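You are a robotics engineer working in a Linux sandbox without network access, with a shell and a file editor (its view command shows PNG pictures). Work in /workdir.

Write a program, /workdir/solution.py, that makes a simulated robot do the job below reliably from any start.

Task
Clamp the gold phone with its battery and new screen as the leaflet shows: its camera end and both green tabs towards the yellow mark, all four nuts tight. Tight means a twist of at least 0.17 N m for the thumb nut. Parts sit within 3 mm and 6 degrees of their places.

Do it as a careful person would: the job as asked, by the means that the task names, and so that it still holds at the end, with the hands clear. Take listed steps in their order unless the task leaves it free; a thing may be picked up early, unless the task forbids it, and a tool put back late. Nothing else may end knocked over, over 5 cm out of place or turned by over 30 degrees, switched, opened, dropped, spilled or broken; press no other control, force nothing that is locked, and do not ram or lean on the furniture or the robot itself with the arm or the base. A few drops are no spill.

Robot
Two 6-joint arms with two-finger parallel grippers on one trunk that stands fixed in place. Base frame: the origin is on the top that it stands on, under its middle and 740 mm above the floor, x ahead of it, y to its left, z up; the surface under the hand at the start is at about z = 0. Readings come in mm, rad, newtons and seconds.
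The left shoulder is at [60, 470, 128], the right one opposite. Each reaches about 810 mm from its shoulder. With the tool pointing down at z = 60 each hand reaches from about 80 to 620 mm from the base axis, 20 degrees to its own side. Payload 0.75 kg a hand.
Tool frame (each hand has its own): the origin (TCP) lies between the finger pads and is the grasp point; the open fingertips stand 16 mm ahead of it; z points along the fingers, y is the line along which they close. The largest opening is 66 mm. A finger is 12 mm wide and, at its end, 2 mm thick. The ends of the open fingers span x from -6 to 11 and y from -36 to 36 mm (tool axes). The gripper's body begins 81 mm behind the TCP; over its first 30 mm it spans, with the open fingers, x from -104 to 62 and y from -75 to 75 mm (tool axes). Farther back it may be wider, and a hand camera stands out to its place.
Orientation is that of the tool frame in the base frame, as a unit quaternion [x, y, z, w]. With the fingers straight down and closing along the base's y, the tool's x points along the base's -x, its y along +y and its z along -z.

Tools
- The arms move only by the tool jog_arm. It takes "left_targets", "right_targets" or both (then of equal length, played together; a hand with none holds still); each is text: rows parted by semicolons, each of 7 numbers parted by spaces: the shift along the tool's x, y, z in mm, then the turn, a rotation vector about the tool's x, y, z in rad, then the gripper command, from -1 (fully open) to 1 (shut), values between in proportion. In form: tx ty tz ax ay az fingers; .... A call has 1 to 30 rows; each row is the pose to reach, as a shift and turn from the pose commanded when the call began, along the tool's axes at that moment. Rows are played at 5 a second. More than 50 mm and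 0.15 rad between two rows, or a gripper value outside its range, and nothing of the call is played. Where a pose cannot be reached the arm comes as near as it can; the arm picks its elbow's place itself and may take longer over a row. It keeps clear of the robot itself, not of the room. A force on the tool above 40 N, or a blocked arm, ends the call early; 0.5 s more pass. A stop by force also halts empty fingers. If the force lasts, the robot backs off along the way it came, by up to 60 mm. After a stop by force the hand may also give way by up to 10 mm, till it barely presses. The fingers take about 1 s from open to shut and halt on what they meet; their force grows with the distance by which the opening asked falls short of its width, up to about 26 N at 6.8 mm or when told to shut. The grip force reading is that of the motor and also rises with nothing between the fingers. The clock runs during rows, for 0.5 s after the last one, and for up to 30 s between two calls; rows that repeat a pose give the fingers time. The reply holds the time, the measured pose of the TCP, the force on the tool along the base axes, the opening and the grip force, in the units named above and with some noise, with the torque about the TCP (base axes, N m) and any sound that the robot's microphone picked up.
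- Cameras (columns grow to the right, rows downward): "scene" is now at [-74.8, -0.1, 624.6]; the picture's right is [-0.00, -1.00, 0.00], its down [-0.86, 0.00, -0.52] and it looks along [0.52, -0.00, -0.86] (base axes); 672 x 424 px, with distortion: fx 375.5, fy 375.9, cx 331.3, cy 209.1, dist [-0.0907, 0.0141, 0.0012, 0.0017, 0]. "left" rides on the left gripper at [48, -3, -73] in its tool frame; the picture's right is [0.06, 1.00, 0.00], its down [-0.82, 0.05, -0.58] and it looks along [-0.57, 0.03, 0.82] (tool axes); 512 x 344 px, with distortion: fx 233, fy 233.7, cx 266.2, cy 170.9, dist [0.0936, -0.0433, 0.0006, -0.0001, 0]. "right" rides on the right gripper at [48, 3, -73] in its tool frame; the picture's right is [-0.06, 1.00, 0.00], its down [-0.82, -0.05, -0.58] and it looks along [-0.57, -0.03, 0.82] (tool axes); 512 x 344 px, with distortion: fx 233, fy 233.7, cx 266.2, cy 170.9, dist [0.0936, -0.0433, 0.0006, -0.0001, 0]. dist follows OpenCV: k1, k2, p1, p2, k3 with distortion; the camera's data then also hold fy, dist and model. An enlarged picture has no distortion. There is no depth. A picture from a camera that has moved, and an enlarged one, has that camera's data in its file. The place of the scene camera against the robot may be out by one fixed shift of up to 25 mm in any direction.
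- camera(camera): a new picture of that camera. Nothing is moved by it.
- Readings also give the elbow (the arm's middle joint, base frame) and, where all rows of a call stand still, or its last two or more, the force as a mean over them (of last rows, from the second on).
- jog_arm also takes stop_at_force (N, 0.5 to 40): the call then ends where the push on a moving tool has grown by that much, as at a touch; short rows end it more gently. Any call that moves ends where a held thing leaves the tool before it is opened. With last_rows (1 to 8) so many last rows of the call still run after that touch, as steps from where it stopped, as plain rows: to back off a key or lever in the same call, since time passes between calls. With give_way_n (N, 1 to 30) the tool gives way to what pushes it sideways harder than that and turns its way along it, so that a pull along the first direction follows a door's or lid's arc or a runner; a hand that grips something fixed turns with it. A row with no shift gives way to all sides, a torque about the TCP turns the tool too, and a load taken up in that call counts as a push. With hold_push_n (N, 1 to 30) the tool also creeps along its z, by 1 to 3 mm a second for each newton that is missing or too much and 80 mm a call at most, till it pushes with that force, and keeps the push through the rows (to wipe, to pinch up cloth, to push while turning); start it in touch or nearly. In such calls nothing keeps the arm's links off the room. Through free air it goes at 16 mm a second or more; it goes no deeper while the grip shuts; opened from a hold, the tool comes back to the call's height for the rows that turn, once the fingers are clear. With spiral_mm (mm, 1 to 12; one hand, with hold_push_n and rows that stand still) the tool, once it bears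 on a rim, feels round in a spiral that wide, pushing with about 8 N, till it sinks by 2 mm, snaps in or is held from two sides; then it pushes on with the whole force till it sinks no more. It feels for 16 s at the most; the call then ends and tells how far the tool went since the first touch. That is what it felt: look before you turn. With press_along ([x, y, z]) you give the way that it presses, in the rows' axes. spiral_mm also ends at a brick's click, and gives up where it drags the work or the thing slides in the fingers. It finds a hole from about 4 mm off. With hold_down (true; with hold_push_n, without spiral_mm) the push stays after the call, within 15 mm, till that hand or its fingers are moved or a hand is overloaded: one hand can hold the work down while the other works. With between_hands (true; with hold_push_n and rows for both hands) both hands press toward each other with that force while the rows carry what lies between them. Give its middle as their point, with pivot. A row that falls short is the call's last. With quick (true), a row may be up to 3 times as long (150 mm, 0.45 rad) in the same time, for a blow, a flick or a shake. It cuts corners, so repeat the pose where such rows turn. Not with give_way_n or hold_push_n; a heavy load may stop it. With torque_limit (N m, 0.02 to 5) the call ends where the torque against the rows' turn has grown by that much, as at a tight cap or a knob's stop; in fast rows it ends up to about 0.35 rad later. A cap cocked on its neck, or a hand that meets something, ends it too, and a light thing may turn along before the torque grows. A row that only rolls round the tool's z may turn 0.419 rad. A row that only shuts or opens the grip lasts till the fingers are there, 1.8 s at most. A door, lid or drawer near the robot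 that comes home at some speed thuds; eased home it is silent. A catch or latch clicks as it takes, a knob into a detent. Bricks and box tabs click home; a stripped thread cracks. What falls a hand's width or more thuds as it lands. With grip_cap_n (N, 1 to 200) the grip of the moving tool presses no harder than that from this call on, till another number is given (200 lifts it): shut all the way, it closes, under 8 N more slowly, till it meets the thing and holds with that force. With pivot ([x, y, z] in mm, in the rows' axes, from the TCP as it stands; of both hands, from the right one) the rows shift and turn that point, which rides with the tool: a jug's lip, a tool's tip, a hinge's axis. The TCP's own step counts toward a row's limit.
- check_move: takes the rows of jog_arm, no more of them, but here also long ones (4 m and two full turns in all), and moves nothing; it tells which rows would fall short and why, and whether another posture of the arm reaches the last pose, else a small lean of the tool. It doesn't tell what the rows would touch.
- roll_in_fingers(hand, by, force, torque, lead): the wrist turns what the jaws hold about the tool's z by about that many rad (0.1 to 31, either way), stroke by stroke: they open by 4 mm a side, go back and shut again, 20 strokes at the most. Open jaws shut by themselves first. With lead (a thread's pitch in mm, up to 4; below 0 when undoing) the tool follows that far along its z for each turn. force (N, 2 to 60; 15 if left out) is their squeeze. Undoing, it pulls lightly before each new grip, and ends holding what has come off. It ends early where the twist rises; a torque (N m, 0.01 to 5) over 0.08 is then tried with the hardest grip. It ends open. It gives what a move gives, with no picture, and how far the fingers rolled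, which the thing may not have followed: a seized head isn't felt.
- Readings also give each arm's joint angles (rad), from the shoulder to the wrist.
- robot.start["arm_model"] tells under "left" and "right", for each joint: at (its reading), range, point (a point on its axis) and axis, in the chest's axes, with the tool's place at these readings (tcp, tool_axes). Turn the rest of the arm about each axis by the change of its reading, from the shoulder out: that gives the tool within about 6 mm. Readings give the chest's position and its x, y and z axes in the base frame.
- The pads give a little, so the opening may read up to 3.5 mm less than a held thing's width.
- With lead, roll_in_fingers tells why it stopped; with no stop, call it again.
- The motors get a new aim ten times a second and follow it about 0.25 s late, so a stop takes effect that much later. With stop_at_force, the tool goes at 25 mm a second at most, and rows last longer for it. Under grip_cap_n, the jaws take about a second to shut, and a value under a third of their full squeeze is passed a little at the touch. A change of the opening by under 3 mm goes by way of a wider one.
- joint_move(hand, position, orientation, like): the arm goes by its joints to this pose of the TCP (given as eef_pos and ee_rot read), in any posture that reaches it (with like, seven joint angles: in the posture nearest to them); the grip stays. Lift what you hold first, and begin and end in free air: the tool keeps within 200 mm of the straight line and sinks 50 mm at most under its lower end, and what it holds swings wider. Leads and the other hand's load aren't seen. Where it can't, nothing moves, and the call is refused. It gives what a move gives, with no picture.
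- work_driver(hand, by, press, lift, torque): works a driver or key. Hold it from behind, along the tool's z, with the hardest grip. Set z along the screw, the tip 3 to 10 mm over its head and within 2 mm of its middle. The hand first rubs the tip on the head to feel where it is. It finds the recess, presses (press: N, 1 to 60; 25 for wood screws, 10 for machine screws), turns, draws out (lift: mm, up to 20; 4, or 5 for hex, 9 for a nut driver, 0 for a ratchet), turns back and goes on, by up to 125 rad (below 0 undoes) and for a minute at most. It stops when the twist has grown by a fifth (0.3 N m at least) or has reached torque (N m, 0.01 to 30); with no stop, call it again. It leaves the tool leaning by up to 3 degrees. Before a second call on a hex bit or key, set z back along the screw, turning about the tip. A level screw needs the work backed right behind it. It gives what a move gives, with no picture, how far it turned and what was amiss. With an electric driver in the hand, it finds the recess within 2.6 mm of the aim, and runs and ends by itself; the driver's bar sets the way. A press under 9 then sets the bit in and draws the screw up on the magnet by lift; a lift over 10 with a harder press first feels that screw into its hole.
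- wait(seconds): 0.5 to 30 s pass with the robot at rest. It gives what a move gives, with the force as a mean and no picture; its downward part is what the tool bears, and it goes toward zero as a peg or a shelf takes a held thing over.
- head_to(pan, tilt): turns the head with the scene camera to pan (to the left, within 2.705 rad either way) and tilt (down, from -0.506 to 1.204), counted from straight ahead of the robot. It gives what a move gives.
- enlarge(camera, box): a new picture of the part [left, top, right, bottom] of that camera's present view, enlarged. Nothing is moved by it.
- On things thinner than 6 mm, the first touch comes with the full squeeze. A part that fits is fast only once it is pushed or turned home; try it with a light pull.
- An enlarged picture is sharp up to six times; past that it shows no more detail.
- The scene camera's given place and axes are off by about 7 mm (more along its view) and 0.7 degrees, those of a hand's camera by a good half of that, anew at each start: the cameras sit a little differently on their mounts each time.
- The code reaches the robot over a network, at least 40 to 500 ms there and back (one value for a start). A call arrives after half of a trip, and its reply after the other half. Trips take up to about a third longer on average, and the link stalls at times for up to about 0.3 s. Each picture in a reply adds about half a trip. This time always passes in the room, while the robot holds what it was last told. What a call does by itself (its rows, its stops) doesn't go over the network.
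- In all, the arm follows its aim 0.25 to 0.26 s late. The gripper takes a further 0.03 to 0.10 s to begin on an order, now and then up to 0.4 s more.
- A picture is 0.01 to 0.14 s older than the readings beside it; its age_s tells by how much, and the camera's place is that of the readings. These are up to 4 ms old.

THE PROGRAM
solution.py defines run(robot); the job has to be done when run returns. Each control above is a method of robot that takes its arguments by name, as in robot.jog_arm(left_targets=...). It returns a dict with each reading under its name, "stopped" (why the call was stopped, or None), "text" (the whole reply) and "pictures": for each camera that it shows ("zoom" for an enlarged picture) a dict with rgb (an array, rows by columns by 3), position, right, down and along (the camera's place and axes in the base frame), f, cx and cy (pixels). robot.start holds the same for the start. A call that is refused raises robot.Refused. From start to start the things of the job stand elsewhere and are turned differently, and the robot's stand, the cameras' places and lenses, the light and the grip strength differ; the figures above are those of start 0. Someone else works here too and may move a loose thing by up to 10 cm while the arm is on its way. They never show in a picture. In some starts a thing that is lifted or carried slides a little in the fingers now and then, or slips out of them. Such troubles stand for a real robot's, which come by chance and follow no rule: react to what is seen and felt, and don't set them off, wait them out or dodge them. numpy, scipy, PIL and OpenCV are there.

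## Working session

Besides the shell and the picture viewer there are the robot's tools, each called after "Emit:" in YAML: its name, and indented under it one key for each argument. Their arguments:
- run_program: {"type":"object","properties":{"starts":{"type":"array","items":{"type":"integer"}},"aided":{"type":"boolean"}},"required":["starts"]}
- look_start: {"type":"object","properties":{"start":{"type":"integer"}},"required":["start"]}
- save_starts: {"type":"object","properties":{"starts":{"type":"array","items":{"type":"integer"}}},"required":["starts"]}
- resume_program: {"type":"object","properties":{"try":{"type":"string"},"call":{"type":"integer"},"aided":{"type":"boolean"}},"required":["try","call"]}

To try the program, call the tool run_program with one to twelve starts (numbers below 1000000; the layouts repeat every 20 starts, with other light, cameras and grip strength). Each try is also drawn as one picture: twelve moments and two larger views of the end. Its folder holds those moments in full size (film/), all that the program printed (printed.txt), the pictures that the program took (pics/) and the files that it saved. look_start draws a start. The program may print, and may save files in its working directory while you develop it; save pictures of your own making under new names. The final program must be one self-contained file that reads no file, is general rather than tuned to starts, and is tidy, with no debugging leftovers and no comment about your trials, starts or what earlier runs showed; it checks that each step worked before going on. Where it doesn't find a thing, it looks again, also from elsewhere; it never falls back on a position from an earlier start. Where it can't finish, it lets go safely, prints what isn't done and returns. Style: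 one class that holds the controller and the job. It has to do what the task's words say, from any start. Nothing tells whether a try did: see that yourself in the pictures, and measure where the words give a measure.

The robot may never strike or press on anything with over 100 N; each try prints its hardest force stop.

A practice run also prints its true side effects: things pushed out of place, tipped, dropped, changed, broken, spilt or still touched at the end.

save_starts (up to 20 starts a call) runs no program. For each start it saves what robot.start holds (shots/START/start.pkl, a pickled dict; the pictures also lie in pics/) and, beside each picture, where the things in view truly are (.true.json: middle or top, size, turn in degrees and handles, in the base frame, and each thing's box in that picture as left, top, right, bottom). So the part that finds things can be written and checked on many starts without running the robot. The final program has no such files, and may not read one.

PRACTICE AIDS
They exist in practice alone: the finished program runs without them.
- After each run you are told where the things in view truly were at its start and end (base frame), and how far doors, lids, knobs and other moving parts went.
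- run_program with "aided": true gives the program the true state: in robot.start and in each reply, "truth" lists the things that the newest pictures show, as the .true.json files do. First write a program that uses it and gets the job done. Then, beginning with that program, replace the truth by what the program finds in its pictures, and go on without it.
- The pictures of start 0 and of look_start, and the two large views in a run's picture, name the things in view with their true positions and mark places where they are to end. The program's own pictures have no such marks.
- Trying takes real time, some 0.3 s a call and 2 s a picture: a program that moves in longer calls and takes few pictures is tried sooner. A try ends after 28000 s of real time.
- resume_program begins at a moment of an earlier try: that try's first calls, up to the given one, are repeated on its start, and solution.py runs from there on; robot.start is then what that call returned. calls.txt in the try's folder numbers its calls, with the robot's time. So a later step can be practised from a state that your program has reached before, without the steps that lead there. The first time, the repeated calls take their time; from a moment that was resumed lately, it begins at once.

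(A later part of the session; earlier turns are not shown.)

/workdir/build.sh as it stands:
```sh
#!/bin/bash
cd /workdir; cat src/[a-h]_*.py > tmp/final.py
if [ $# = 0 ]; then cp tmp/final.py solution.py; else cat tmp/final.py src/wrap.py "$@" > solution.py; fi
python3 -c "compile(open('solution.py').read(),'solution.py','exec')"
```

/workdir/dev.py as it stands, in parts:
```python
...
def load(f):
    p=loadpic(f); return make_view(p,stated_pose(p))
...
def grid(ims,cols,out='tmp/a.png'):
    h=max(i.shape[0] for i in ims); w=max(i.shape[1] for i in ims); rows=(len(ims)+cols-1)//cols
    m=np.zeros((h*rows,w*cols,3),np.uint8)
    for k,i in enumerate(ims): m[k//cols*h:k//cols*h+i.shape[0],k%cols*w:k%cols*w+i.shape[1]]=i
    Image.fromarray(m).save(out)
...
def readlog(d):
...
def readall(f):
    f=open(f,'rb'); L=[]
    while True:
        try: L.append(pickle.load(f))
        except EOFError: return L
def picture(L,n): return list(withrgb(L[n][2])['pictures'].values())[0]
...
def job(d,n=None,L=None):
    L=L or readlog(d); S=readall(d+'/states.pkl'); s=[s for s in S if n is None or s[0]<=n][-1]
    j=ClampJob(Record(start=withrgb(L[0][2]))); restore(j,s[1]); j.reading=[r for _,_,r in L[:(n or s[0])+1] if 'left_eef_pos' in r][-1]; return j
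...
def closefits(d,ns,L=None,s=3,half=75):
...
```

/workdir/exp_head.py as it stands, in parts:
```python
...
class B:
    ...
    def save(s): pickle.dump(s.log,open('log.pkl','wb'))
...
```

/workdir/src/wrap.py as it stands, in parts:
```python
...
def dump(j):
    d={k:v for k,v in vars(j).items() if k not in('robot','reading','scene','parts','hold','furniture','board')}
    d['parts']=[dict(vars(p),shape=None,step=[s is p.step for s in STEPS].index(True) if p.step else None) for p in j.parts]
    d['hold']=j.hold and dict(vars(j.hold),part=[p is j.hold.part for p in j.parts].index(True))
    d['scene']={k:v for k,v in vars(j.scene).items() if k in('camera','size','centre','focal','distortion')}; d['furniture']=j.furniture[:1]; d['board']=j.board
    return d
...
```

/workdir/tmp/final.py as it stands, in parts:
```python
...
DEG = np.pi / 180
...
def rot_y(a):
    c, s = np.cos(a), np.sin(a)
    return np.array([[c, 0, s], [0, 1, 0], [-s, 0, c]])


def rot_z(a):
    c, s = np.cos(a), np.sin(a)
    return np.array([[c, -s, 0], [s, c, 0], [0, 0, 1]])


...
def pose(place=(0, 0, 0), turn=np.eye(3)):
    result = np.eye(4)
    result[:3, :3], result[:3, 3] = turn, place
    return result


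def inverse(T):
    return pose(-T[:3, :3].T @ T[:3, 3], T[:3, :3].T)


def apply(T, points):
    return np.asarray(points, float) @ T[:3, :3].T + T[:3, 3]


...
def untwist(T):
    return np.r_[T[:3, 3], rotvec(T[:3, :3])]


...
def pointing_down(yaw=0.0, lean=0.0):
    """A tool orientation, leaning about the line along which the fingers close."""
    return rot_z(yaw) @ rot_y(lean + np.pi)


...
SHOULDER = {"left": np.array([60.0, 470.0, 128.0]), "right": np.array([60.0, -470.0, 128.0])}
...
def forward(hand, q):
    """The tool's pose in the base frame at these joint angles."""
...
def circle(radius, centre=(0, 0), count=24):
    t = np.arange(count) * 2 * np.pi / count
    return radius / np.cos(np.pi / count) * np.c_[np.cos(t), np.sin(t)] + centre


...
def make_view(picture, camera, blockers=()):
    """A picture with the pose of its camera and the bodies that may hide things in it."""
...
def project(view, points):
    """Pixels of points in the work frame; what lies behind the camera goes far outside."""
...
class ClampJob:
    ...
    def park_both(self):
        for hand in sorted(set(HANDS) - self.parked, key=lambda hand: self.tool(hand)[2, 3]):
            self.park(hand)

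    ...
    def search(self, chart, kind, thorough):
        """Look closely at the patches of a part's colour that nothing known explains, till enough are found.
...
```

```bash
cd /workdir && ./sum.sh 21 7 372 553 | grep -v "fingers\|sink" | cut -c1-120 | head -120
```

```text
372 sight buffer ring score 0.8 n 46 [0.8 -0.6 0.5 0.2 0.6 0.]
372 PLAN 13 buffer ring right cost 0.64 at [317. -390. 0.] tilt 0 lean 15 15 seat
376 sight buffer ring score 0.93 n 54 [-0.8 -0.2 -0.4 0.1 0.3 0.]
376 PLAN 13 buffer ring left cost 0.69 at [463. 73. 8.] tilt 0 lean 0 0 seat
381 sight buffer ring score 0.94 n 41 [-0.1 -0.2 -0.3 0.4 0.4 0.]
386 settle True 4 miss [-0.07 0.21 0.41] trim [1.1 -1.3 2.07]
391 sight buffer ring score 0.8 n 38 [0.1 0.2 -1.8 -0.3 0.6 0.]
392 clamp [0.5 -0.6 0.3 0. -0. 0.]
396 settle False 4 miss [0.24 1.69 -0.76] trim [0.35 -0.15 -0.02]
398 sight buffer ring score 0.84 n 40 [0.3 0. -0.3 -0.1 1.6 0.]
398 off [1.07 -0.74 20.87] 21.24 F [1.9, -0.6, 1.9]
403 settle False 4 miss [-0.08 0.03 -2.83] trim [0.1 -0.02 6.]
405 sight buffer ring score 0.77 n 37 [0.2 -0. -0.2 -0. 0.7 0.]
405 off [-0.35 0.16 26.71] 26.88 F [-7.3, 7.8, -1.2]
410 settle False 4 miss [0.94 -0.6 -4.61] trim [0.08 -0.81 1.86]
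412 sight buffer ring score 0.73 n 36 [0.2 -0. -0.3 -0.1 1.7 0.]
412 off [0.91 -1.25 17.09] 17.41 F [-4.0, 4.3, -1.7]
413 sway miss [-0.88 -1.06 10.82]
414 sight buffer ring score 0.82 n 46 [-2. 0.1 -0.7 0.1 -13.3 0.]
414 off [0.12 -0.15 10.54] 12.35 F [-6.3, 7.7, 0.0]
415 sway miss [-0.75 -0.93 10.5]
416 sight buffer ring score 0.83 n 46 [-0.8 -0. -0.8 0.1 1.3 0.]
416 off [0.11 -0.12 8.82] 10.43 F [-8.3, 9.3, 0.2]
417 sway miss [-0.26 -0.36 11.15]
418 sight buffer ring score 0.76 n 43 [0.1 0. -0.3 0.2 1.7 0.]
418 off [0.44 -0.5 8.15] 9.5 F [-8.4, 11.1, -0.1]
423 settle True 4 miss [-0.21 -0.67 0.2] trim [0.35 -1.36 -0.48]
425 sight buffer ring score 0.75 n 43 [-0.2 -0. -0.8 -0.1 -1.5 -0.]
425 off [1.25 -0.1 19.15] 19.32 F [-2.6, 2.7, 1.1]
430 settle False 4 miss [0.19 0.72 -4.71] trim [0.42 -1.17 2.84]
432 sight buffer ring score 0.8 n 46 [0.1 0. -0.2 -0.2 2.4 -0.]
432 off [-0.58 0.68 17.94] 18.36 F [-4.8, 5.1, -1.3]
437 settle False 4 miss [-0.87 -0.12 -0.23] trim [0.27 -0.4 -0.17]
439 sight buffer ring score 0.77 n 39 [-1.3 0.1 -0.8 -0. -15.7 -0.]
439 off [-0.04 -0.67 19.82] 22.46 F [-6.1, 7.7, -1.8]
444 settle False 4 miss [-1.17 1.29 -1.33] trim [1.51 -0.82 1.61]
446 sight buffer ring score 0.76 n 27 [-0.8 -0. -1.2 -0. -13.6 -0.]
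446 off [-0.02 -0.97 17.74] 20.03 F [-1.7, 2.4, -0.3]
450 settle True 3 miss [0.07 0.73 -1.18] trim [0.38 -0.62 0.74]
452 sight buffer ring score 0.85 n 31 [0.1 -0.1 -0.5 -0. -0.1 -0.]
452 off [3.24 0.23 20.24] 20.3 F [-4.6, 3.6, -1.5]
456 settle True 3 miss [0.1 -0.12 -0.75] trim [0.16 -0.8 0.75]
458 sight buffer ring score 0.75 n 27 [0. 0. -0.1 0. 0.2 0.]
458 off [1.01 1.05 18.81] 18.89 F [-0.8, 1.0, 2.4]
462 settle True 3 miss [-0.36 -0.18 0.7] trim [-0.33 -0.42 1.91]
464 sight buffer ring score 0.81 n 29 [0.1 -0. -0. 0. 0.4 0.]
464 off [-1.42 0.97 19.07] 19.21 F [-0.6, 0.2, 0.3]
468 settle True 3 miss [0.11 -0.29 0.66] trim [-0.51 -0.94 0.75]
470 sight buffer ring score 0.87 n 29 [-1.5 0.4 2.2 0.2 -6. 0.2]
470 off [-2.13 -1.53 16.31] 17.27 F [-3.7, 3.8, -0.8]
471 sway miss [1.97 0.22 5.]
472 sight buffer ring score 0.84 n 30 [1. -0.2 -3. -0.1 5.6 -0.1]
472 off [-0.14 -0.19 6.49] 6.54 F [-0.4, 1.2, 1.1]
473 sway miss [1.8 -0.37 8.52]
474 sight buffer ring score 0.79 n 29 [-0.1 -0.1 -0.2 -0. 1. -0.]
474 off [-0.31 -0.49 6.52] 6.7 F [-0.8, 4.3, 4.1]
475 sway miss [1.65 -0.88 9.33]
476 sight buffer ring score 0.78 n 28 [-0.1 -0. 0. 0. 0.5 0.]
476 off [-0.56 -0.55 6.17] 6.45 F [-0.7, 2.4, 5.4]
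480 settle True 3 miss [-0.7 0.11 0.35] trim [0.04 -1.01 0.5]
482 sight buffer ring score 0.81 n 43 [-1.1 0.2 -0.9 0. -18. 0.]
482 off [0.9 -3.57 17.98] 21.0 F [1.9, -1.6, 1.3]
483 SETBACK in insert the buffer ring does not go in
487 sight buffer ring score 0.82 n 44 [-1.1 0.1 0.4 0. -5.2 0.]
487 STOPPED 488 stopped in row 9 (left hand): the force on the tool passed its limit at 41 N (the readings are from afte
497 SURVEY 20
497 PLAN 13 buffer ring left cost 0.65 at [473. 71. 8.] tilt 0 lean 15 15 seat
499 sight buffer ring score 0.94 n 41 [0.3 -0.1 -0.4 -0.2 -0.3 0.]
499 PLAN 13 buffer ring left cost 0.83 at [474. 71. 8.] tilt 0 lean 0 0 seat
501 sight buffer ring score 0.94 n 41 [-0.4 -0. 0.1 0.4 0.8 -0.]
505 settle True 3 miss [-0.08 1.36 0.07] trim [0.41 1.02 0.32]
510 sight buffer ring score 0.83 n 35 [0.7 0.1 -1.7 0. 1.1 -0.]
511 clamp [1.2 -1.2 -2.1 0. -0.2 -0.1]
514 settle True 3 miss [-0.46 -0.19 0.87] trim [0.37 -0.54 4.91]
516 sight buffer ring score 0.84 n 35 [1.1 0. -0.8 0.1 6.1 -0.]
516 off [-0.45 -0.58 20.12] 21.12 F [-6.7, 9.3, -3.2]
521 settle False 4 miss [-1.82 4.93 5.2] trim [6. -6. -1.03]
523 sight buffer ring score 0.88 n 35 [0. -0. -0.5 0. 2.2 -0.]
523 off [-0.17 2.17 23.05] 23.81 F [-0.5, 2.4, 4.2]
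528 settle False 4 miss [-5.98 12.07 -3.37] trim [6. -6. 5.95]
530 sight buffer ring score 0.89 n 37 [0.5 -0.1 -0.9 0.1 0.6 -0.]
530 off [-3.59 8.99 23.54] 24.07 F [0.2, -0.7, -0.3]
535 settle False 4 miss [-7.45 9.72 -4.75] trim [6. -6. 4.42]
537 sight buffer ring score 0.67 n 26 [1. -0.3 -1.1 -0.1 4.4 0.]
537 off [-4.94 8.31 16.14] 17.04 F [5.9, -7.4, -0.9]
538 sway miss [-4.16 6.1 8.89]
539 sight buffer ring score 0.75 n 26 [0.1 0. -0.5 -0.1 0.2 0.]
539 off [-3.72 6.31 8.73] 9.66 F [0.6, -1.2, 7.0]
540 sway miss [-0.07 5.95 7.95]
541 sight buffer ring score 0.8 n 24 [-1.3 0.3 1.5 -0.2 -4. 0.]
541 off [-0.21 8.35 5.05] 5.44 F [-1.7, 2.4, -1.8]
542 sway miss [-3.09 5.07 5.8]
543 sight buffer ring score 0.79 n 22 [-0.1 0.1 0.1 0. -0.2 -0.]
543 off [-3.67 8.09 2.77] 3.0 F [0.7, -1.6, 5.3]
546 sight buffer ring score 0.33 n 13 [-4.4 1.9 -0.1 -0.1 0.1 0.]
546 SETBACK in seat the buffer ring can't be made out in its seat
549 sight buffer ring score 0.3 n 11 [-0. 0.2 0. 0. 0.1 0.]
553 SURVEY 20
553 SETBACK in plan no buffer ring is found within reach
7 
```

```bash
cd /workdir && cat > tmp/ins.py <<'E'
import re,sys,glob
d=glob.glob(f'/workdir/runs/{int(sys.argv[1]):03d}_start{sys.argv[2]}')[0]; a,b=int(sys.argv[3]),int(sys.argv[4]); out=''
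for l in open(d+'/dev.txt'):
    m=re.match(r'\[(\d+) (\d+)s [^\]]*\] *(.*)',l)
    if not m or not a<=int(m[1])<=b: continue
    t=re.sub(r' +',' ',m[3]).replace('[ ','[').replace(' ]',']')
    t=re.sub(r'-?\d+\.\d\d+',lambda x:f'{float(x[0]):.1f}',t) if not t.startswith(('sight','PLAN')) else t
    if t.startswith('settle'): out+=f'\n{m[1]} '+t[7:].replace('True','T').replace('False','F').replace('miss ','m').replace('trim ','t')
    elif t.startswith('sight'):
        v=re.search(r'score (\S+).*\[(.*)\]',t); w=v[2].split(); out+=f' s{v[1]}({w[0]},{w[2]},{w[4]})'
    elif t.startswith('off'): out+=' '+t.split(' F')[0]
    elif t.startswith('sway'): out+='\n    '+t
    elif t.startswith(('PLAN','clamp','SETBACK')): out+=f'\n{m[1]} '+t
print(out)
E
python3 tmp/ins.py 21 19 404 556; python3 tmp/ins.py 21 9 392 470
```

```text
 s0.81(-0.2,1.7,0.1)
404 PLAN 13 buffer ring right cost 0.5 at [392. -243. 9.] tilt 0 lean 15 15 seat s0.92(0.9,-0.1,-0.8)
406 PLAN 13 buffer ring right cost 0.5 at [380. -166. 9.] tilt 0 lean 15 15 seat s0.93(0.2,-0.,-0.6)
411 T 2 m[-0.0 -0.1 0.6] t[-0.3 0.7 -0.7] s0.85(-0.,-0.3,0.4)
416 clamp [1.3 1.1 0.3 0. -0. 0.1]
420 T 4 m[0.3 -0.6 -0.6] t[1.0 0.1 1.6] s0.85(0.2,-0.2,1.3) off [-0.1 0.3 18.5] 18.7
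425 T 2 m[-0.1 0.1 -0.7] t[1.4 0.6 0.1] s0.81(0.7,-0.8,6.4) off [0.6 1.0 18.4] 19.3
431 T 3 m[0.3 -0.1 0.5] t[0.2 1.1 0.9] s0.82(1.,-1.4,3.9) off [0.6 -0.8 19.5] 20.0
437 T 3 m[0.2 0.6 0.7] t[-0.1 1.1 0.5] s0.79(0.6,-1.2,4.6) off [-0.2 1.1 20.2] 20.9
443 T 3 m[0.4 0.3 1.2] t[0.6 0.8 1.1] s0.74(0.5,-0.8,3.4) off [-0.7 0.5 20.1] 20.5
447 T 1 m[0.4 0.2 0.7] t[0.6 0.8 1.1] s0.74(-0.,0.,0.9) off [-0.4 -0.4 19.5] 19.6
454 F 4 m[0.2 1.3 0.5] t[1.8 0.1 0.6] s0.75(0.1,-0.1,0.8) off [0.2 -0.3 20.4] 20.5
460 T 3 m[-0.2 -0.6 -0.5] t[0.1 1.5 0.8] s0.77(0.2,-0.3,0.2) off [3.8 0.2 22.0] 22.1
467 F 4 m[-1.0 -0.2 0.6] t[0.0 1.1 0.4] s0.76(0.,-0.,0.1) off [0.8 2.1 21.3] 21.4
474 F 4 m[-1.0 -0.7 -1.1] t[1.7 1.2 1.7] s0.8(0.2,-0.5,3.1) off [-1.0 1. 20.5] 20.9
481 F 4 m[0.6 0.8 1.1] t[2.0 0.9 1.2] s0.78(0.1,-0.2,-0.) off [-2.3 -2.1 13.8] 13.8
    sway miss [0.3 1.2 5.2] s0.8(0.3,-0.3,0.4) off [-1.9 -0.6 4.1] 4.2
    sway miss [0.9 1.3 6.3] s0.78(0.1,0.,0.4) off [-1.5 -0.4 4.1] 4.2
    sway miss [1.7 1.6 7.3] s0.74(0.1,-0.1,-0.) off [-0.9 -0.4 4.2] 4.2
492 T 2 m[-0.0 -0.1 1.0] t[0.1 1.8 2.2] s0.73(0.,-0.1,-0.4) off [2.4 -1.6 21.3] 21.6
495 SETBACK in insert the buffer ring does not go in s0.71(0.,-0.1,0.2)
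505 PLAN 13 buffer ring right cost 0.53 at [132. -211. 1.] tilt 0 lean 15 15 seat s0.93(0.5,-0.3,-0.6)
507 PLAN 13 buffer ring right cost 0.55 at [393. -243. 9.] tilt 1 lean 15 15 seat s0.93(0.,0.3,-0.6)
511 T 1 m[0.4 -0.9 0.4] t[0. 0. 0.] s0.74(0.1,-1.,-0.2)
516 clamp [1.3 1.3 0. -0. -0. 0.]
520 F 4 m[0.7 1.2 1.6] t[-0.4 0.4 1.5] s0.83(0.5,-0.7,2.1) off [1.2 0.3 20.1] 20.5
527 T 4 m[0.9 -0.1 -1.6] t[0.7 0.0 0.0] s0.87(0.1,-0.4,1.8) off [1. 0.2 20.1] 20.4
534 T 4 m[-0.0 0.5 -1.1] t[0.8 0.1 0.4] s0.84(0.3,-0.4,1.2) off [1.1 0.7 20.3] 20.5
541 F 4 m[-0.9 -0.8 -1.8] t[-0.0 0.1 1.5] s0.87(0.1,-0.1,0.) off [-0. 0.5 19.7] 19.7
547 T 3 m[0.2 0.3 0.4] t[-0.4 0.9 0.7] s0.85(-0.,0.1,-0.1) off [-0.8 0.1 13.9] 13.9
    sway miss [0.0 0.1 3.5] s0.76(-0.4,0.9,0.4) off [-0.9 0.5 1.6] 1.7 s0.87(-0.9,2.7,-0.1)
554 PLAN 14 buffer ring right cost 1.44 at [133. -213. 1.] tilt 1 lean 15 15 seat
 s0.92(-0.6,0.6,0.2)
392 PLAN 13 buffer ring left cost 0.52 at [118. -143. 1.] tilt 0 lean 15 15 seat s0.97(0.1,-0.6,0.1)
394 PLAN 13 buffer ring right cost 0.61 at [479. -51. 9.] tilt 0 lean 15 15 seat s0.96(0.8,-0.1,-0.6)
399 PLAN 13 buffer ring right cost 0.81 at [217. -304. 6.] tilt 33 lean 18 15 seat s0.93(1.,0.2,1.3)
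405 T 3 m[0.3 1.3 -0.6] t[0.6 1.4 0.5] s0.53(0.1,-0.,0.4)
411 clamp [0. 0.1 -0. -0. -0. 0.1]
415 F 4 m[1.4 -4.0 -0.5] t[-0.9 1.6 1.0] s0.75(-0.4,-2.2,-0.4) off [-0.3 0.9 14.2] 14.3
    sway miss [0.5 0.6 4.5] s0.74(0.4,-0.4,-0.5) off [-0.1 0.0 3.8] 4.0
    sway miss [0.3 1.2 5.5] s0.76(0.2,-0.2,1.5) off [-0.5 0.1 3.7] 3.8
    sway miss [0.8 1.5 6.7] s0.79(0.1,-0.1,0.5) off [0.1 0.3 3.7] 3.9
428 F 4 m[-0.4 -1.6 -2.0] t[1.7 0.8 2.0] s0.81(-0.5,0.4,-1.2) off [-0.1 1.3 15.2] 15.4
    sway miss [-0.1 0.9 4.6] s0.77(0.7,-0.6,2.) off [-0.2 0.8 3.9] 4.0
    sway miss [0.2 1.0 6.0] s0.78(0.1,-0.1,0.5) off [-0.1 0.8 4.1] 4.2
    sway miss [0.5 0.9 7.1] s0.61(0.5,-0.3,4.4) off [0.1 0.8 4.2] 5.0
441 T 4 m[-0.7 0.3 0.8] t[-0.2 1.1 1.4] s0.65(-0.2,-0.,-1.3) off [-0.6 0.1 15.4] 15.6
    sway miss [-1.3 0.8 5.3] s0.64(0.4,-0.,1.6) off [-0.3 0.6 4.2] 4.3
    sway miss [-0.9 0.7 6.3] s0.6(0.2,-0.1,0.) off [-0.0 0.3 4.3] 4.4
    sway miss [-0.4 0.7 7.1] s0.63(0.,-0.,-0.1) off [0.5 0.2 4.0] 4.1
454 F 4 m[0.3 0.8 2.3] t[0.6 0.3 2.8] s0.71(0.1,-0.6,2.7) off [-0.2 1.0 16.1] 16.5
    sway miss [0.2 -0.9 6.0] s0.66(0.7,-0.7,-0.) off [-0.2 -0.5 5.4] 5.8
    sway miss [-0.6 0.0 7.1] s0.7(0.1,-0.1,0.1) off [-0.8 0.8 5.2] 5.6
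    sway miss [-0.2 -0.3 8.3] s0.74(0.1,-0.1,-0.4) off [-0.1 0.8 5.4] 5.7
465 T 2 m[-0.5 -0.1 0.1] t[0.1 -0.5 1.5] s0.7(-0.5,0.5,-0.5) off [-0.2 -0.7 15.2] 15.3
    sway miss [0.4 0.1 6.3] s0.66(0.2,-0.2,-0.5) off [-0.3 0.9 5.3] 5.5
    sway miss [0.5 -0.1 7.4]
```

```bash
cd /workdir; cat > tmp/x.py <<'E'
from dev import *
d='runs/021_start17'; L=readlog(d)
for n in (168,170,171,176,177,197):
    r=L[n][2]; print(n,L[n][0],r.get('left_eef_pos'),r.get('left_joint angles'),r.get('left_wrist_force'),[l for l in r['text'].split('\n') if not l.startswith(('left_','right_','chest','head','time'))][:3])
print([(j['range']) for j in L[0][2]['arm_model']['left']['joints']] if 'joints' in L[0][2]['arm_model']['left'] else L[0][2]['arm_model']['left'].keys())
E
python3 -m tmp.x | cut -c1-600
```

```text
168 jog_arm [227.8, 410.8, 75.7] [0.333, -0.489, 0.0, 2.566, 0.007, 1.045, 1.96] [-1.6, 0.7, -0.3] ["left joints allow a turn about the tool's z of: [4.887, -1.047]"]
170 jog_arm [226.1, 411.6, 48.9] [0.326, -0.422, 0.0, 2.625, 0.012, 0.925, 1.948] [0.6, -1.7, 3.4] ["left hand out of reach, approached as far as the arm can: row 6 (row 6: the arm would meet the robot's body; short by 5.0 mm and 0.0 rad)", "left joints allow a turn about the tool's z of: [4.887, -1.047]"]
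171 jog_arm [225.4, 411.7, 48.5] [0.326, -0.424, 0.0, 2.628, 0.012, 0.922, 1.948] [0.8, 0.3, 2.3] ["left hand out of reach, approached as far as the arm can: row 6 (row 6: the arm would meet the robot's body; short by 4.0 mm and 0.0 rad)", "left joints allow a turn about the tool's z of: [3.665, -1.047]"]
176 jog_arm [224.9, 412.4, 53.5] [0.321, -0.445, 0.0, 2.623, 0.016, 0.946, 1.946] [-0.9, 0.1, -1.5] ["left joints allow a turn about the tool's z of: [4.887, -1.047]"]
177 jog_arm [225.1, 412.5, 53.5] [0.323, -0.443, 0.0, 2.623, 0.014, 0.944, 1.957] [2.0, 0.4, -0.6] ["left joints allow a turn about the tool's z of: [4.887, -1.047]"]
197 jog_arm [217.3, 413.3, 62.5] [0.332, -0.476, 0.0, 2.609, 0.016, 1.019, 1.95] [0.5, 1.4, 2.0] ["left hand out of reach, approached as far as the arm can: row 12 (row 12: the arm would meet the robot's body; short by 4.0 mm and 0.0 rad)", "left joints allow a turn about the tool's z of: [2.967, -1.047]"]
dict_keys(['at', 'range', 'point', 'axis', 'slides', 'tcp', 'tool_axes'])
```

```bash
cd /workdir && cat > src/exp9.py <<'E'
def rows_for(j,hand,poses):
    start=inverse(forward(hand,j.command[hand]))
    return ";".join(" ".join(f"{v:.5f}" for v in (*untwist(start@T),-1)) for T in poses)
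def main(j):
    j.park_both(); START=int(os.getcwd().split('start')[-1]); hand='left'; out=[]
    def probe(tag,poses):
        try: t=j.robot.check_move(left_targets=rows_for(j,hand,poses))['text']
        except j.robot.Refused as e: t='REFUSED '+str(e)
        out.append((tag,poses,t)); pickle.dump(out,open('probe.pkl','wb'))
    if START==0:
        for head,z,lean,yaw in product((-20,),(25,70),(-30,-15,0,15,30),range(0,360,45)):
            H=rot_z(head*DEG); R=H@rot_y(lean*DEG)@pointing_down(yaw*DEG)
            probe(('sh',head,z,lean,yaw),[pose(SHOULDER[hand]*(1,1,0)+H@(r,0,z),R) for r in range(320,100,-8)])
    else:
        for head,z,lean,yaw in product((0,-40,50),(20,),(-30,0,30),range(0,360,45)):
            H=rot_z(head*DEG); R=H@rot_y(lean*DEG)@pointing_down(yaw*DEG)
            probe(('tr',head,z,lean,yaw),[pose(H@(r,0,z),R) for r in range(230,10,-8)])
E
./build.sh src/exp9.py
```

```text
(no output)
```

Emit:
run_program:
  starts: [0,1]

```text
start 0: the program crashed; ended at 28 s after 82 calls; force stops 0; side effects: none; picture: runs/022_start0/film.png
truly, at the start (base frame, mm): corner stop middle [167.0, 97.0, 14.0], turned -136.0 degrees; corner stop middle [368.0, -148.0, 22.0], turned -116.0 degrees; corner stop middle [435.0, -394.0, 14.0], turned -113.0 degrees; corner stop middle [326.0, -230.0, 22.0], turned -11.0 degrees; silicone mat middle [277.0, 411.0, 19.0], turned -90.0 degrees; blue battery middle [372.0, 256.0, 18.0], turned -90.0 degrees; gold phone body middle [277.0, 256.0, 20.0], turned -90.0 degrees; new screen middle [467.0, 256.0, 18.0], turned -90.0 degrees; foam pad middle [372.0, 411.0, 20.0], turned -90.0 degrees; pressure plate middle [528.0, 479.0, 22.0], turned -118.0 degrees; cross bar middle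 [205.0, -360.0, 10.0], turned 27.0 degrees; cross bar middle [537.0, -239.0, 11.0], turned 141.0 degrees; buffer ring middle [474.0, -167.0, 13.0], turned -7.0 degrees; buffer ring middle [192.0, -142.0, 5.0], turned -178.0 degrees; buffer ring middle [200.0, -66.0, 5.0], turned -180.0 degrees; buffer ring middle [393.0, -320.0, 13.0], turned 119.0 degrees
truly, at the end (base frame, mm): corner stop middle [167.0, 97.0, 14.0], turned -136.0 degrees; corner stop middle [368.0, -148.0, 22.0], turned -116.0 degrees; corner stop middle [435.0, -394.0, 14.0], turned -113.0 degrees; corner stop middle [326.0, -230.0, 22.0], turned -11.0 degrees; silicone mat middle [277.0, 411.0, 19.0], turned -90.0 degrees; blue battery middle [372.0, 256.0, 18.0], turned -90.0 degrees; gold phone body middle [277.0, 256.0, 20.0], turned -90.0 degrees; new screen middle [467.0, 256.0, 18.0], turned -90.0 degrees; foam pad middle [372.0, 411.0, 20.0], turned -90.0 degrees; pressure plate middle [528.0, 479.0, 22.0], turned -118.0 degrees; cross bar middle [205.0, -360.0, 10.0], turned 27.0 degrees; cross bar middle [537.0, -239.0, 11.0], turned 141.0 degrees; buffer ring middle [474.0, -167.0, 13.0], turned -7.0 degrees; buffer ring middle [192.0, -142.0, 5.0], turned -178.0 degrees; buffer ring middle [200.0, -66.0, 5.0], turned -180.0 degrees; buffer ring middle [393.0, -320.0, 13.0], turned 119.0 degrees
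Traceback (most recent call last):
  File "solution.py", line 1764, in run
    note(j,'END'); keep(j)
                   ~~~~^^^
  File "solution.py", line 1734, in keep
    def keep(j,*a): pickle.dump((j.robot.n,dump(j)),STATES); STATES.flush()
                                           ~~~~^^^
  File "solution.py", line 1727, in dump
    d['scene']={k:v for k,v in vars(j.scene).items() if k in('camera','size','centre','focal','distortion')}; d['furniture']=j.furniture[:1]; d['board']=j.board
                               ~~~~^^^^^^^^^
TypeError: vars() argument must have __dict__ attribute

start 1: the program crashed; ended at 18 s after 74 calls; force stops 0; side effects: none; picture: runs/022_start1/film.png
truly, at the start (base frame, mm): corner stop middle [324.0, -246.0, 22.0], turned 119.0 degrees; corner stop middle [338.0, -96.0, 22.0], turned -86.0 degrees; corner stop middle [243.0, -262.0, 22.0], turned 78.0 degrees; corner stop middle [425.0, -284.0, 22.0], turned 92.0 degrees; silicone mat middle [277.0, 411.0, 19.0], turned -90.0 degrees; blue battery middle [372.0, 256.0, 18.0], turned -90.0 degrees; gold phone body middle [277.0, 256.0, 20.0], turned -90.0 degrees; new screen middle [467.0, 256.0, 18.0], turned -90.0 degrees; foam pad middle [372.0, 411.0, 20.0], turned -90.0 degrees; pressure plate middle [509.0, 497.0, 21.0], turned 116.0 degrees; cross bar middle [284.0, -157.0, 13.0], turned 160.0 degrees; cross bar middle [532.0, -247.0, 11.0], turned -20.0 degrees; buffer ring middle [377.0, -263.0, 13.0], turned 29.0 degrees; buffer ring middle [182.0, -206.0, 5.0], turned -75.0 degrees; buffer ring middle [353.0, -329.0, 13.0], turned -96.0 degrees; buffer ring middle [263.0, -322.0, 13.0], turned -136.0 degrees
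truly, at the end (base frame, mm): corner stop middle [324.0, -246.0, 22.0], turned 119.0 degrees; corner stop middle [338.0, -96.0, 22.0], turned -86.0 degrees; corner stop middle [243.0, -262.0, 22.0], turned 78.0 degrees; corner stop middle [425.0, -284.0, 22.0], turned 92.0 degrees; silicone mat middle [277.0, 411.0, 19.0], turned -90.0 degrees; blue battery middle [372.0, 256.0, 18.0], turned -90.0 degrees; gold phone body middle [277.0, 256.0, 20.0], turned -90.0 degrees; new screen middle [467.0, 256.0, 18.0], turned -90.0 degrees; foam pad middle [372.0, 411.0, 20.0], turned -90.0 degrees; pressure plate middle [509.0, 497.0, 21.0], turned 116.0 degrees; cross bar middle [284.0, -157.0, 13.0], turned 160.0 degrees; cross bar middle [532.0, -247.0, 11.0], turned -20.0 degrees; buffer ring middle [377.0, -263.0, 13.0], turned 29.0 degrees; buffer ring middle [182.0, -206.0, 5.0], turned -75.0 degrees; buffer ring middle [353.0, -329.0, 13.0], turned -96.0 degrees; buffer ring middle [263.0, -322.0, 13.0], turned -136.0 degrees
Traceback (most recent call last):
  File "solution.py", line 1764, in run
    note(j,'END'); keep(j)
                   ~~~~^^^
  File "solution.py", line 1734, in keep
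    def keep(j,*a): pickle.dump((j.robot.n,dump(j)),STATES); STATES.flush()
                                           ~~~~^^^
  File "solution.py", line 1727, in dump
    d['scene']={k:v for k,v in vars(j.scene).items() if k in('camera','size','centre','focal','distortion')}; d['furniture']=j.furniture[:1]; d['board']=j.board
                               ~~~~^^^^^^^^^
TypeError: vars() argument must have __dict__ attribute
```

```bash
cd /workdir && sed -i "s/def keep(j,\*a): pickle.dump((j.robot.n,dump(j)),STATES)/def keep(j,*a): j.scene and pickle.dump((j.robot.n,dump(j)),STATES)/" src/wrap.py && cat > tmp/x.py <<'E'
import pickle,re,collections
for s in (0,1):
    P=pickle.load(open(f'runs/022_start{s}/probe.pkl','rb')); 
    if s==0: print(P[0][2][:500])
    rows=collections.defaultdict(list)
    for tag,poses,t in P:
        m=re.search(r'row (\d+): (the [^;]*|[^;]*)',t); r0=320 if s==0 else 230
        rows[tag[:4]].append('  -  ' if not m else f"{r0-8*(int(m[1])-1):4d}"+('b' if 'body' in m[2] else 'j' if 'joint' in m[2] else 's' if 'itself' in m[2] else '?'))
    for k,v in rows.items(): print(k,*v)
print(collections.Counter(re.sub(r'[-\d.]+','#',x) for s in (0,1) for _,_,t in pickle.load(open(f'runs/022_start{s}/probe.pkl','rb')) for x in re.findall(r'row \d+: ([^;]*)',t)).most_common(8))
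E
python3 tmp/x.py
```

```text
left hand would fall short: row 15, 16, 17, 18, 19, 20, 21, 22, 23, 24, 25, 26, 27, 28 (row 15: the arm would meet the robot's body; short by 4.0 mm and 0.0 rad; no clear posture reaches the last pose from here)
('sh', -20, 25, -30)  208b  200b  224b  232b  264b  232b  224b  208b
('sh', -20, 25, -15)  184b  176b  200b  184b  320j  176b  200b  184b
('sh', -20, 25, 0)  136b  160b  168b  168b  320j  160b  168b  168b
('sh', -20, 25, 15)  120b  144b  152b  152b  320j  144b  152b  152b
('sh', -20, 25, 30)  112b  136b  144b  144b  320j  128b  144b  144b
('sh', -20, 70, -30)  144b  176b  184b  184b  208b  176b  184b  184b
('sh', -20, 70, -15)  128b  152b  168b  168b  320j  152b  168b  160b
('sh', -20, 70, 0)  120b  144b  160b  152b  320j  144b  160b  152b
('sh', -20, 70, 15)  120b  136b  152b  144b  320j  136b  152b  144b
('sh', -20, 70, 30)  120b  136b  152b  144b  320j  136b  152b  144b
('tr', 0, 20, -30)  126b  118b  230j  230j  230j  118b  150b  118b
('tr', 0, 20, 0)   78b   94b  102b  230j  230j   94b  102b   94b
('tr', 0, 20, 30)   46b   78b   86b  230j  230j   70b   86b   78b
('tr', -40, 20, -30)  126b  118b  150b  230j  230j  118b  150b  118b
('tr', -40, 20, 0)  230?  230?  230?  230?  230j  230j  230j  230?
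('tr', -40, 20, 30)  230j  230?  230?  230?  230j  230j  230?  230j
('tr', 50, 20, -30)  126b  230j  230j  118b  182b  118b  150b  118b
('tr', 50, 20, 0)   86b  158j  230j   94b  118b   94b  102b   86b
('tr', 50, 20, 30)   46b   78b  110j   70b   46b   70b   86b   78b
[("the arm would meet the robot's body", 114), ('joint # at its end (# is at the shoulder)', 29), ('the arm is stretched', 9)]
```

```bash
cd /workdir && ls runs/021_start10/film | tail -4; ls runs/021_start11/pics | grep scene | head -50 | tr '\n' ' '; cat > tmp/x.py <<'E'
from dev import *
d='runs/021_start11'; L=readlog(d); j=job(d,545,L)
n=[k for k in range(530,546) if L[k][0]=='camera' and L[k][1]['camera']=='scene'][0]
v=make_view(picture(L,n),j.scene.camera)
im=cv2.resize(v.rgb.astype(np.uint8),None,fx=2,fy=2,interpolation=cv2.INTER_CUBIC)
for p in j.parts:
    if not p.step: c=project(v,apply(p.pose,p.shape.middle))*2; cv2.circle(im,tuple(c.astype(int)),16,(255,0,0),1); print(p.kind,apply(inverse(j.origin),p.pose[:3,3]))
c=project(v,apply(j.origin,(71,-66,7)))*2; print(c/2); cv2.circle(im,tuple(c.astype(int)),16,(255,255,0),1)
Image.fromarray(im).save('tmp/a.png')
import json
for f in sorted(glob.glob('shots/*/pics/*scene*.true.json'),key=lambda f:int(f.split('/')[1]))[:1]: print(f,str(json.load(open(f)))[:700])
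E
python3 -m tmp.x
```

```text
08_998s.png
09_1172s.png
10_1448s.png
11_1707s.png
000_scene.json 000_scene.png 005_scene.json 005_scene.png 055_scene.json 055_scene.png 1023_scene.json 1023_scene.png 1054_scene.json 1054_scene.png 1085_scene.json 1085_scene.png 1103_scene.json 1103_scene.png 1134_scene.json 1134_scene.png 1165_scene.json 1165_scene.png 1196_scene.json 1196_scene.png 588_scene.json 588_scene.png 605_scene.json 605_scene.png 621_scene.json 621_scene.png 637_scene.json 637_scene.png 656_scene.json 656_scene.png 672_scene.json 672_scene.png 688_scene.json 688_scene.png 699_scene.json 699_scene.png 721_scene.json 721_scene.png 738_scene.json 738_scene.png 961_scene.json 961_scene.png 992_scene.json 992_scene.png thumb nut [ 388.43 -203.33    8.06]
thumb nut [ 391.83 -401.46    0.05]
thumb nut [ 496.91 -378.04    0.06]
thumb nut [448.68  69.06  19.64]
[362.78 342.62]
shots/0/pics/000_scene.true.json {'time_s': 0.0, 'things': [{'name': 'corner stop', 'centre': [167.0, 97.0, 14.0], 'size': [25.0, 25.0, 28.0], 'yaw': -136.0, 'tilt': 0, 'foot_top_z': [0.0, 28.0], 'box': [264, 252, 281, 277]}, {'name': 'corner stop', 'centre': [368.0, -148.0, 22.0], 'size': [25.0, 25.0, 28.0], 'yaw': -116.0, 'tilt': 0, 'foot_top_z': [8.0, 36.0], 'box': [397, 158, 412, 180]}, {'name': 'corner stop', 'centre': [435.0, -394.0, 14.0], 'size': [25.0, 25.0, 28.0], 'yaw': -113.0, 'tilt': 0, 'foot_top_z': [0.0, 28.0], 'box': [505, 138, 521, 158]}, {'name': 'corner stop', 'centre': [326.0, -230.0, 22.0], 'size': [25.0, 25.0, 28.0], 'yaw': -11.0, 'tilt': 0, 'foot_top_z': [8.0, 36.0], 'box': [439, 177, 457, 197]}, {'na
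```

View /workdir/tmp/a.png

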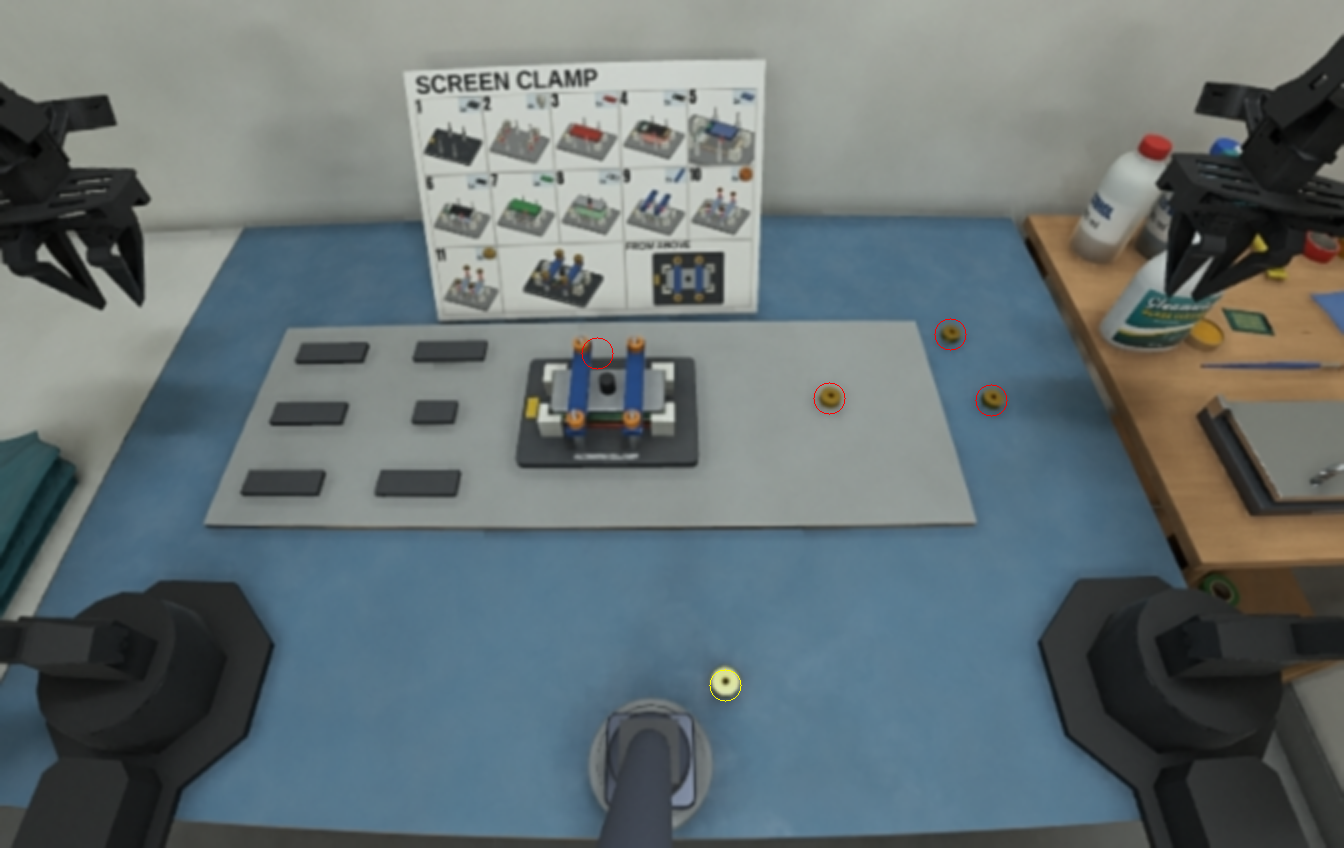

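```bash
cd /workdir && python3 tmp/ins.py 21 16 729 760; ./sum.sh 21 16 748 790 | grep "height\|STROKE\|sight" | cut -c1-100 | head -20; cat > tmp/x.py <<'E'
from dev import *
d='runs/021_start16'; L=readlog(d)
F=[f[0] for f in readall(d+'/fits.pkl') if 729<f[0]<770]; print(F)
ims=closefits(d,F[:8],L,2,85); grid(ims,4)
for n in (746,749,760,1190):
    for k in range(n,n+6):
        t=[x for x in L[k][2].get('truth',{}) if 'nut' in x['name']] if isinstance(L[k][2].get('truth'),list) else None
        if L[k][2].get('pictures'): print(k,[(x['centre'],x['tilt'],x['yaw']) for x in t]); break
d='runs/021_start7'; L=readlog(d)
for n in range(484,491): r=L[n][2]; print(n,L[n][0],r.get('left_eef_pos'),r.get('left_joint angles'),r.get('left_wrist_force'),r.get('left_finger_gap'),r.get('stopped'))
E
python3 -m tmp.x
```

```text
729 PLAN 19 thumb nut left cost 0.69 at [178. -139. -2.] tilt 0 lean 15 15 seat s0.75(-0.2,0.3,0.8)
735 T 1 m[0.6 -0.1 0.6] t[0. 0. 0.] s0.55(1.2,-1.5,1.)
741 clamp [-0. -0.3 -0. -0. 0. -0.1]
745 F 4 m[-1.7 1.4 0.1] t[-0.3 -0.4 0.7] s0.56(0.6,-0.5,1.6) off [0.4 0. 6.2] 6.5 s0.48(-0.7,-2.4,0.3) s0.67(0.3,-9.5,-0.4)
753 T 1 m[-0.1 0.5 -0.1] t[0. 0. 0.] s0.68(0.1,-1.1,0.1)
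750 sight thumb nut score 0.48 n 30 [-0.7 2. -2.4 2.6 0.3 0.]
752 sight thumb nut score 0.67 n 36 [0.3 -0.5 -9.5 -1.1 -0.4 0.]
752 nut height -3.46
755 STROKE left 5.49 tq -0.08 gap 22.1 
757 sight thumb nut score 0.68 n 37 [0.1 0.9 -1.1 -0.8 0.1 -0.]
757 nut height -4.51
759 STROKE left 5.48 tq -0.04 gap 22.1 
761 sight thumb nut score 0.75 n 40 [-0.1 0.2 -0.4 -0.2 0.1 0.]
761 nut height -4.94
763 STROKE left 5.49 tq -0.08 gap 22.1 
765 sight thumb nut score 0.72 n 39 [-0.3 -0.5 -0.1 -0.2 0.1 -0.]
765 nut height -5.04
770 STROKE left 5.5 tq -0.05 gap 22.1 
772 sight thumb nut score 0.76 n 42 [0. -0.5 0.2 -0.2 0.1 -0.]
772 nut height -4.8
774 STROKE left 5.49 tq -0.04 gap 22.1 
776 sight thumb nut score 0.8 n 43 [0.1 1.2 0.1 -0.3 0.2 0.]
776 nut height -4.7
778 STROKE left 5.49 tq -0.02 gap 22.1 
780 sight thumb nut score 0.68 n 37 [0.2 -0.1 -0.2 -0.1 0.2 -0.]
[733, 740, 747, 750, 752, 757, 761, 765]
747 [([320.0, 21.0, 79.0], 0, -103.0)]
750 [([320.0, 21.0, 79.0], 0, -103.0)]
761 [([320.0, 21.0, 79.0], 0, -103.0), ([424.0, 21.0, 79.0], 0, 10.0)]
1191 [([320.0, 20.0, 79.0], 0, -102.0), ([424.0, 20.0, 79.0], 0, 10.0)]
484 jog_arm [421.9, 15.5, 102.0] [0.773, 0.539, 0.0, 1.325, 0.494, 0.871, 2.086] [-0.2, -0.3, -3.0] 16.8 None
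485 jog_arm [450.3, 37.3, 117.3] [0.789, 0.763, 0.0, 0.78, 0.141, 1.44, -0.892] [-7.7, 8.5, -1.2] 16.8 None
486 jog_arm [463.7, 62.3, 51.1] [0.796, 0.869, 0.0, 0.785, -0.017, 1.45, -2.361] [6.7, -7.3, 0.5] 16.8 None
487 enlarge None None None None None
488 jog_arm [468.4, 57.1, 83.5] [0.977, 0.553, 0.0, 1.452, -0.869, 0.782, -1.641] [0.3, -0.7, 1.0] 16.8 stopped in row 9 (left hand): the force on the tool passed its limit at 41 N (the readings are from after the stop); the commanded pose is now the measured one
489 joint_move [468.4, 57.0, 83.5] [0.977, 0.553, 0.0, 1.452, -0.869, 0.78, -1.641] [0.7, -0.7, -1.5] 16.8 None
490 jog_arm [468.3, 57.0, 83.5] [0.977, 0.553, 0.0, 1.452, -0.869, 0.78, -1.641] [1.1, -1.3, -1.0] 27.6 None
```

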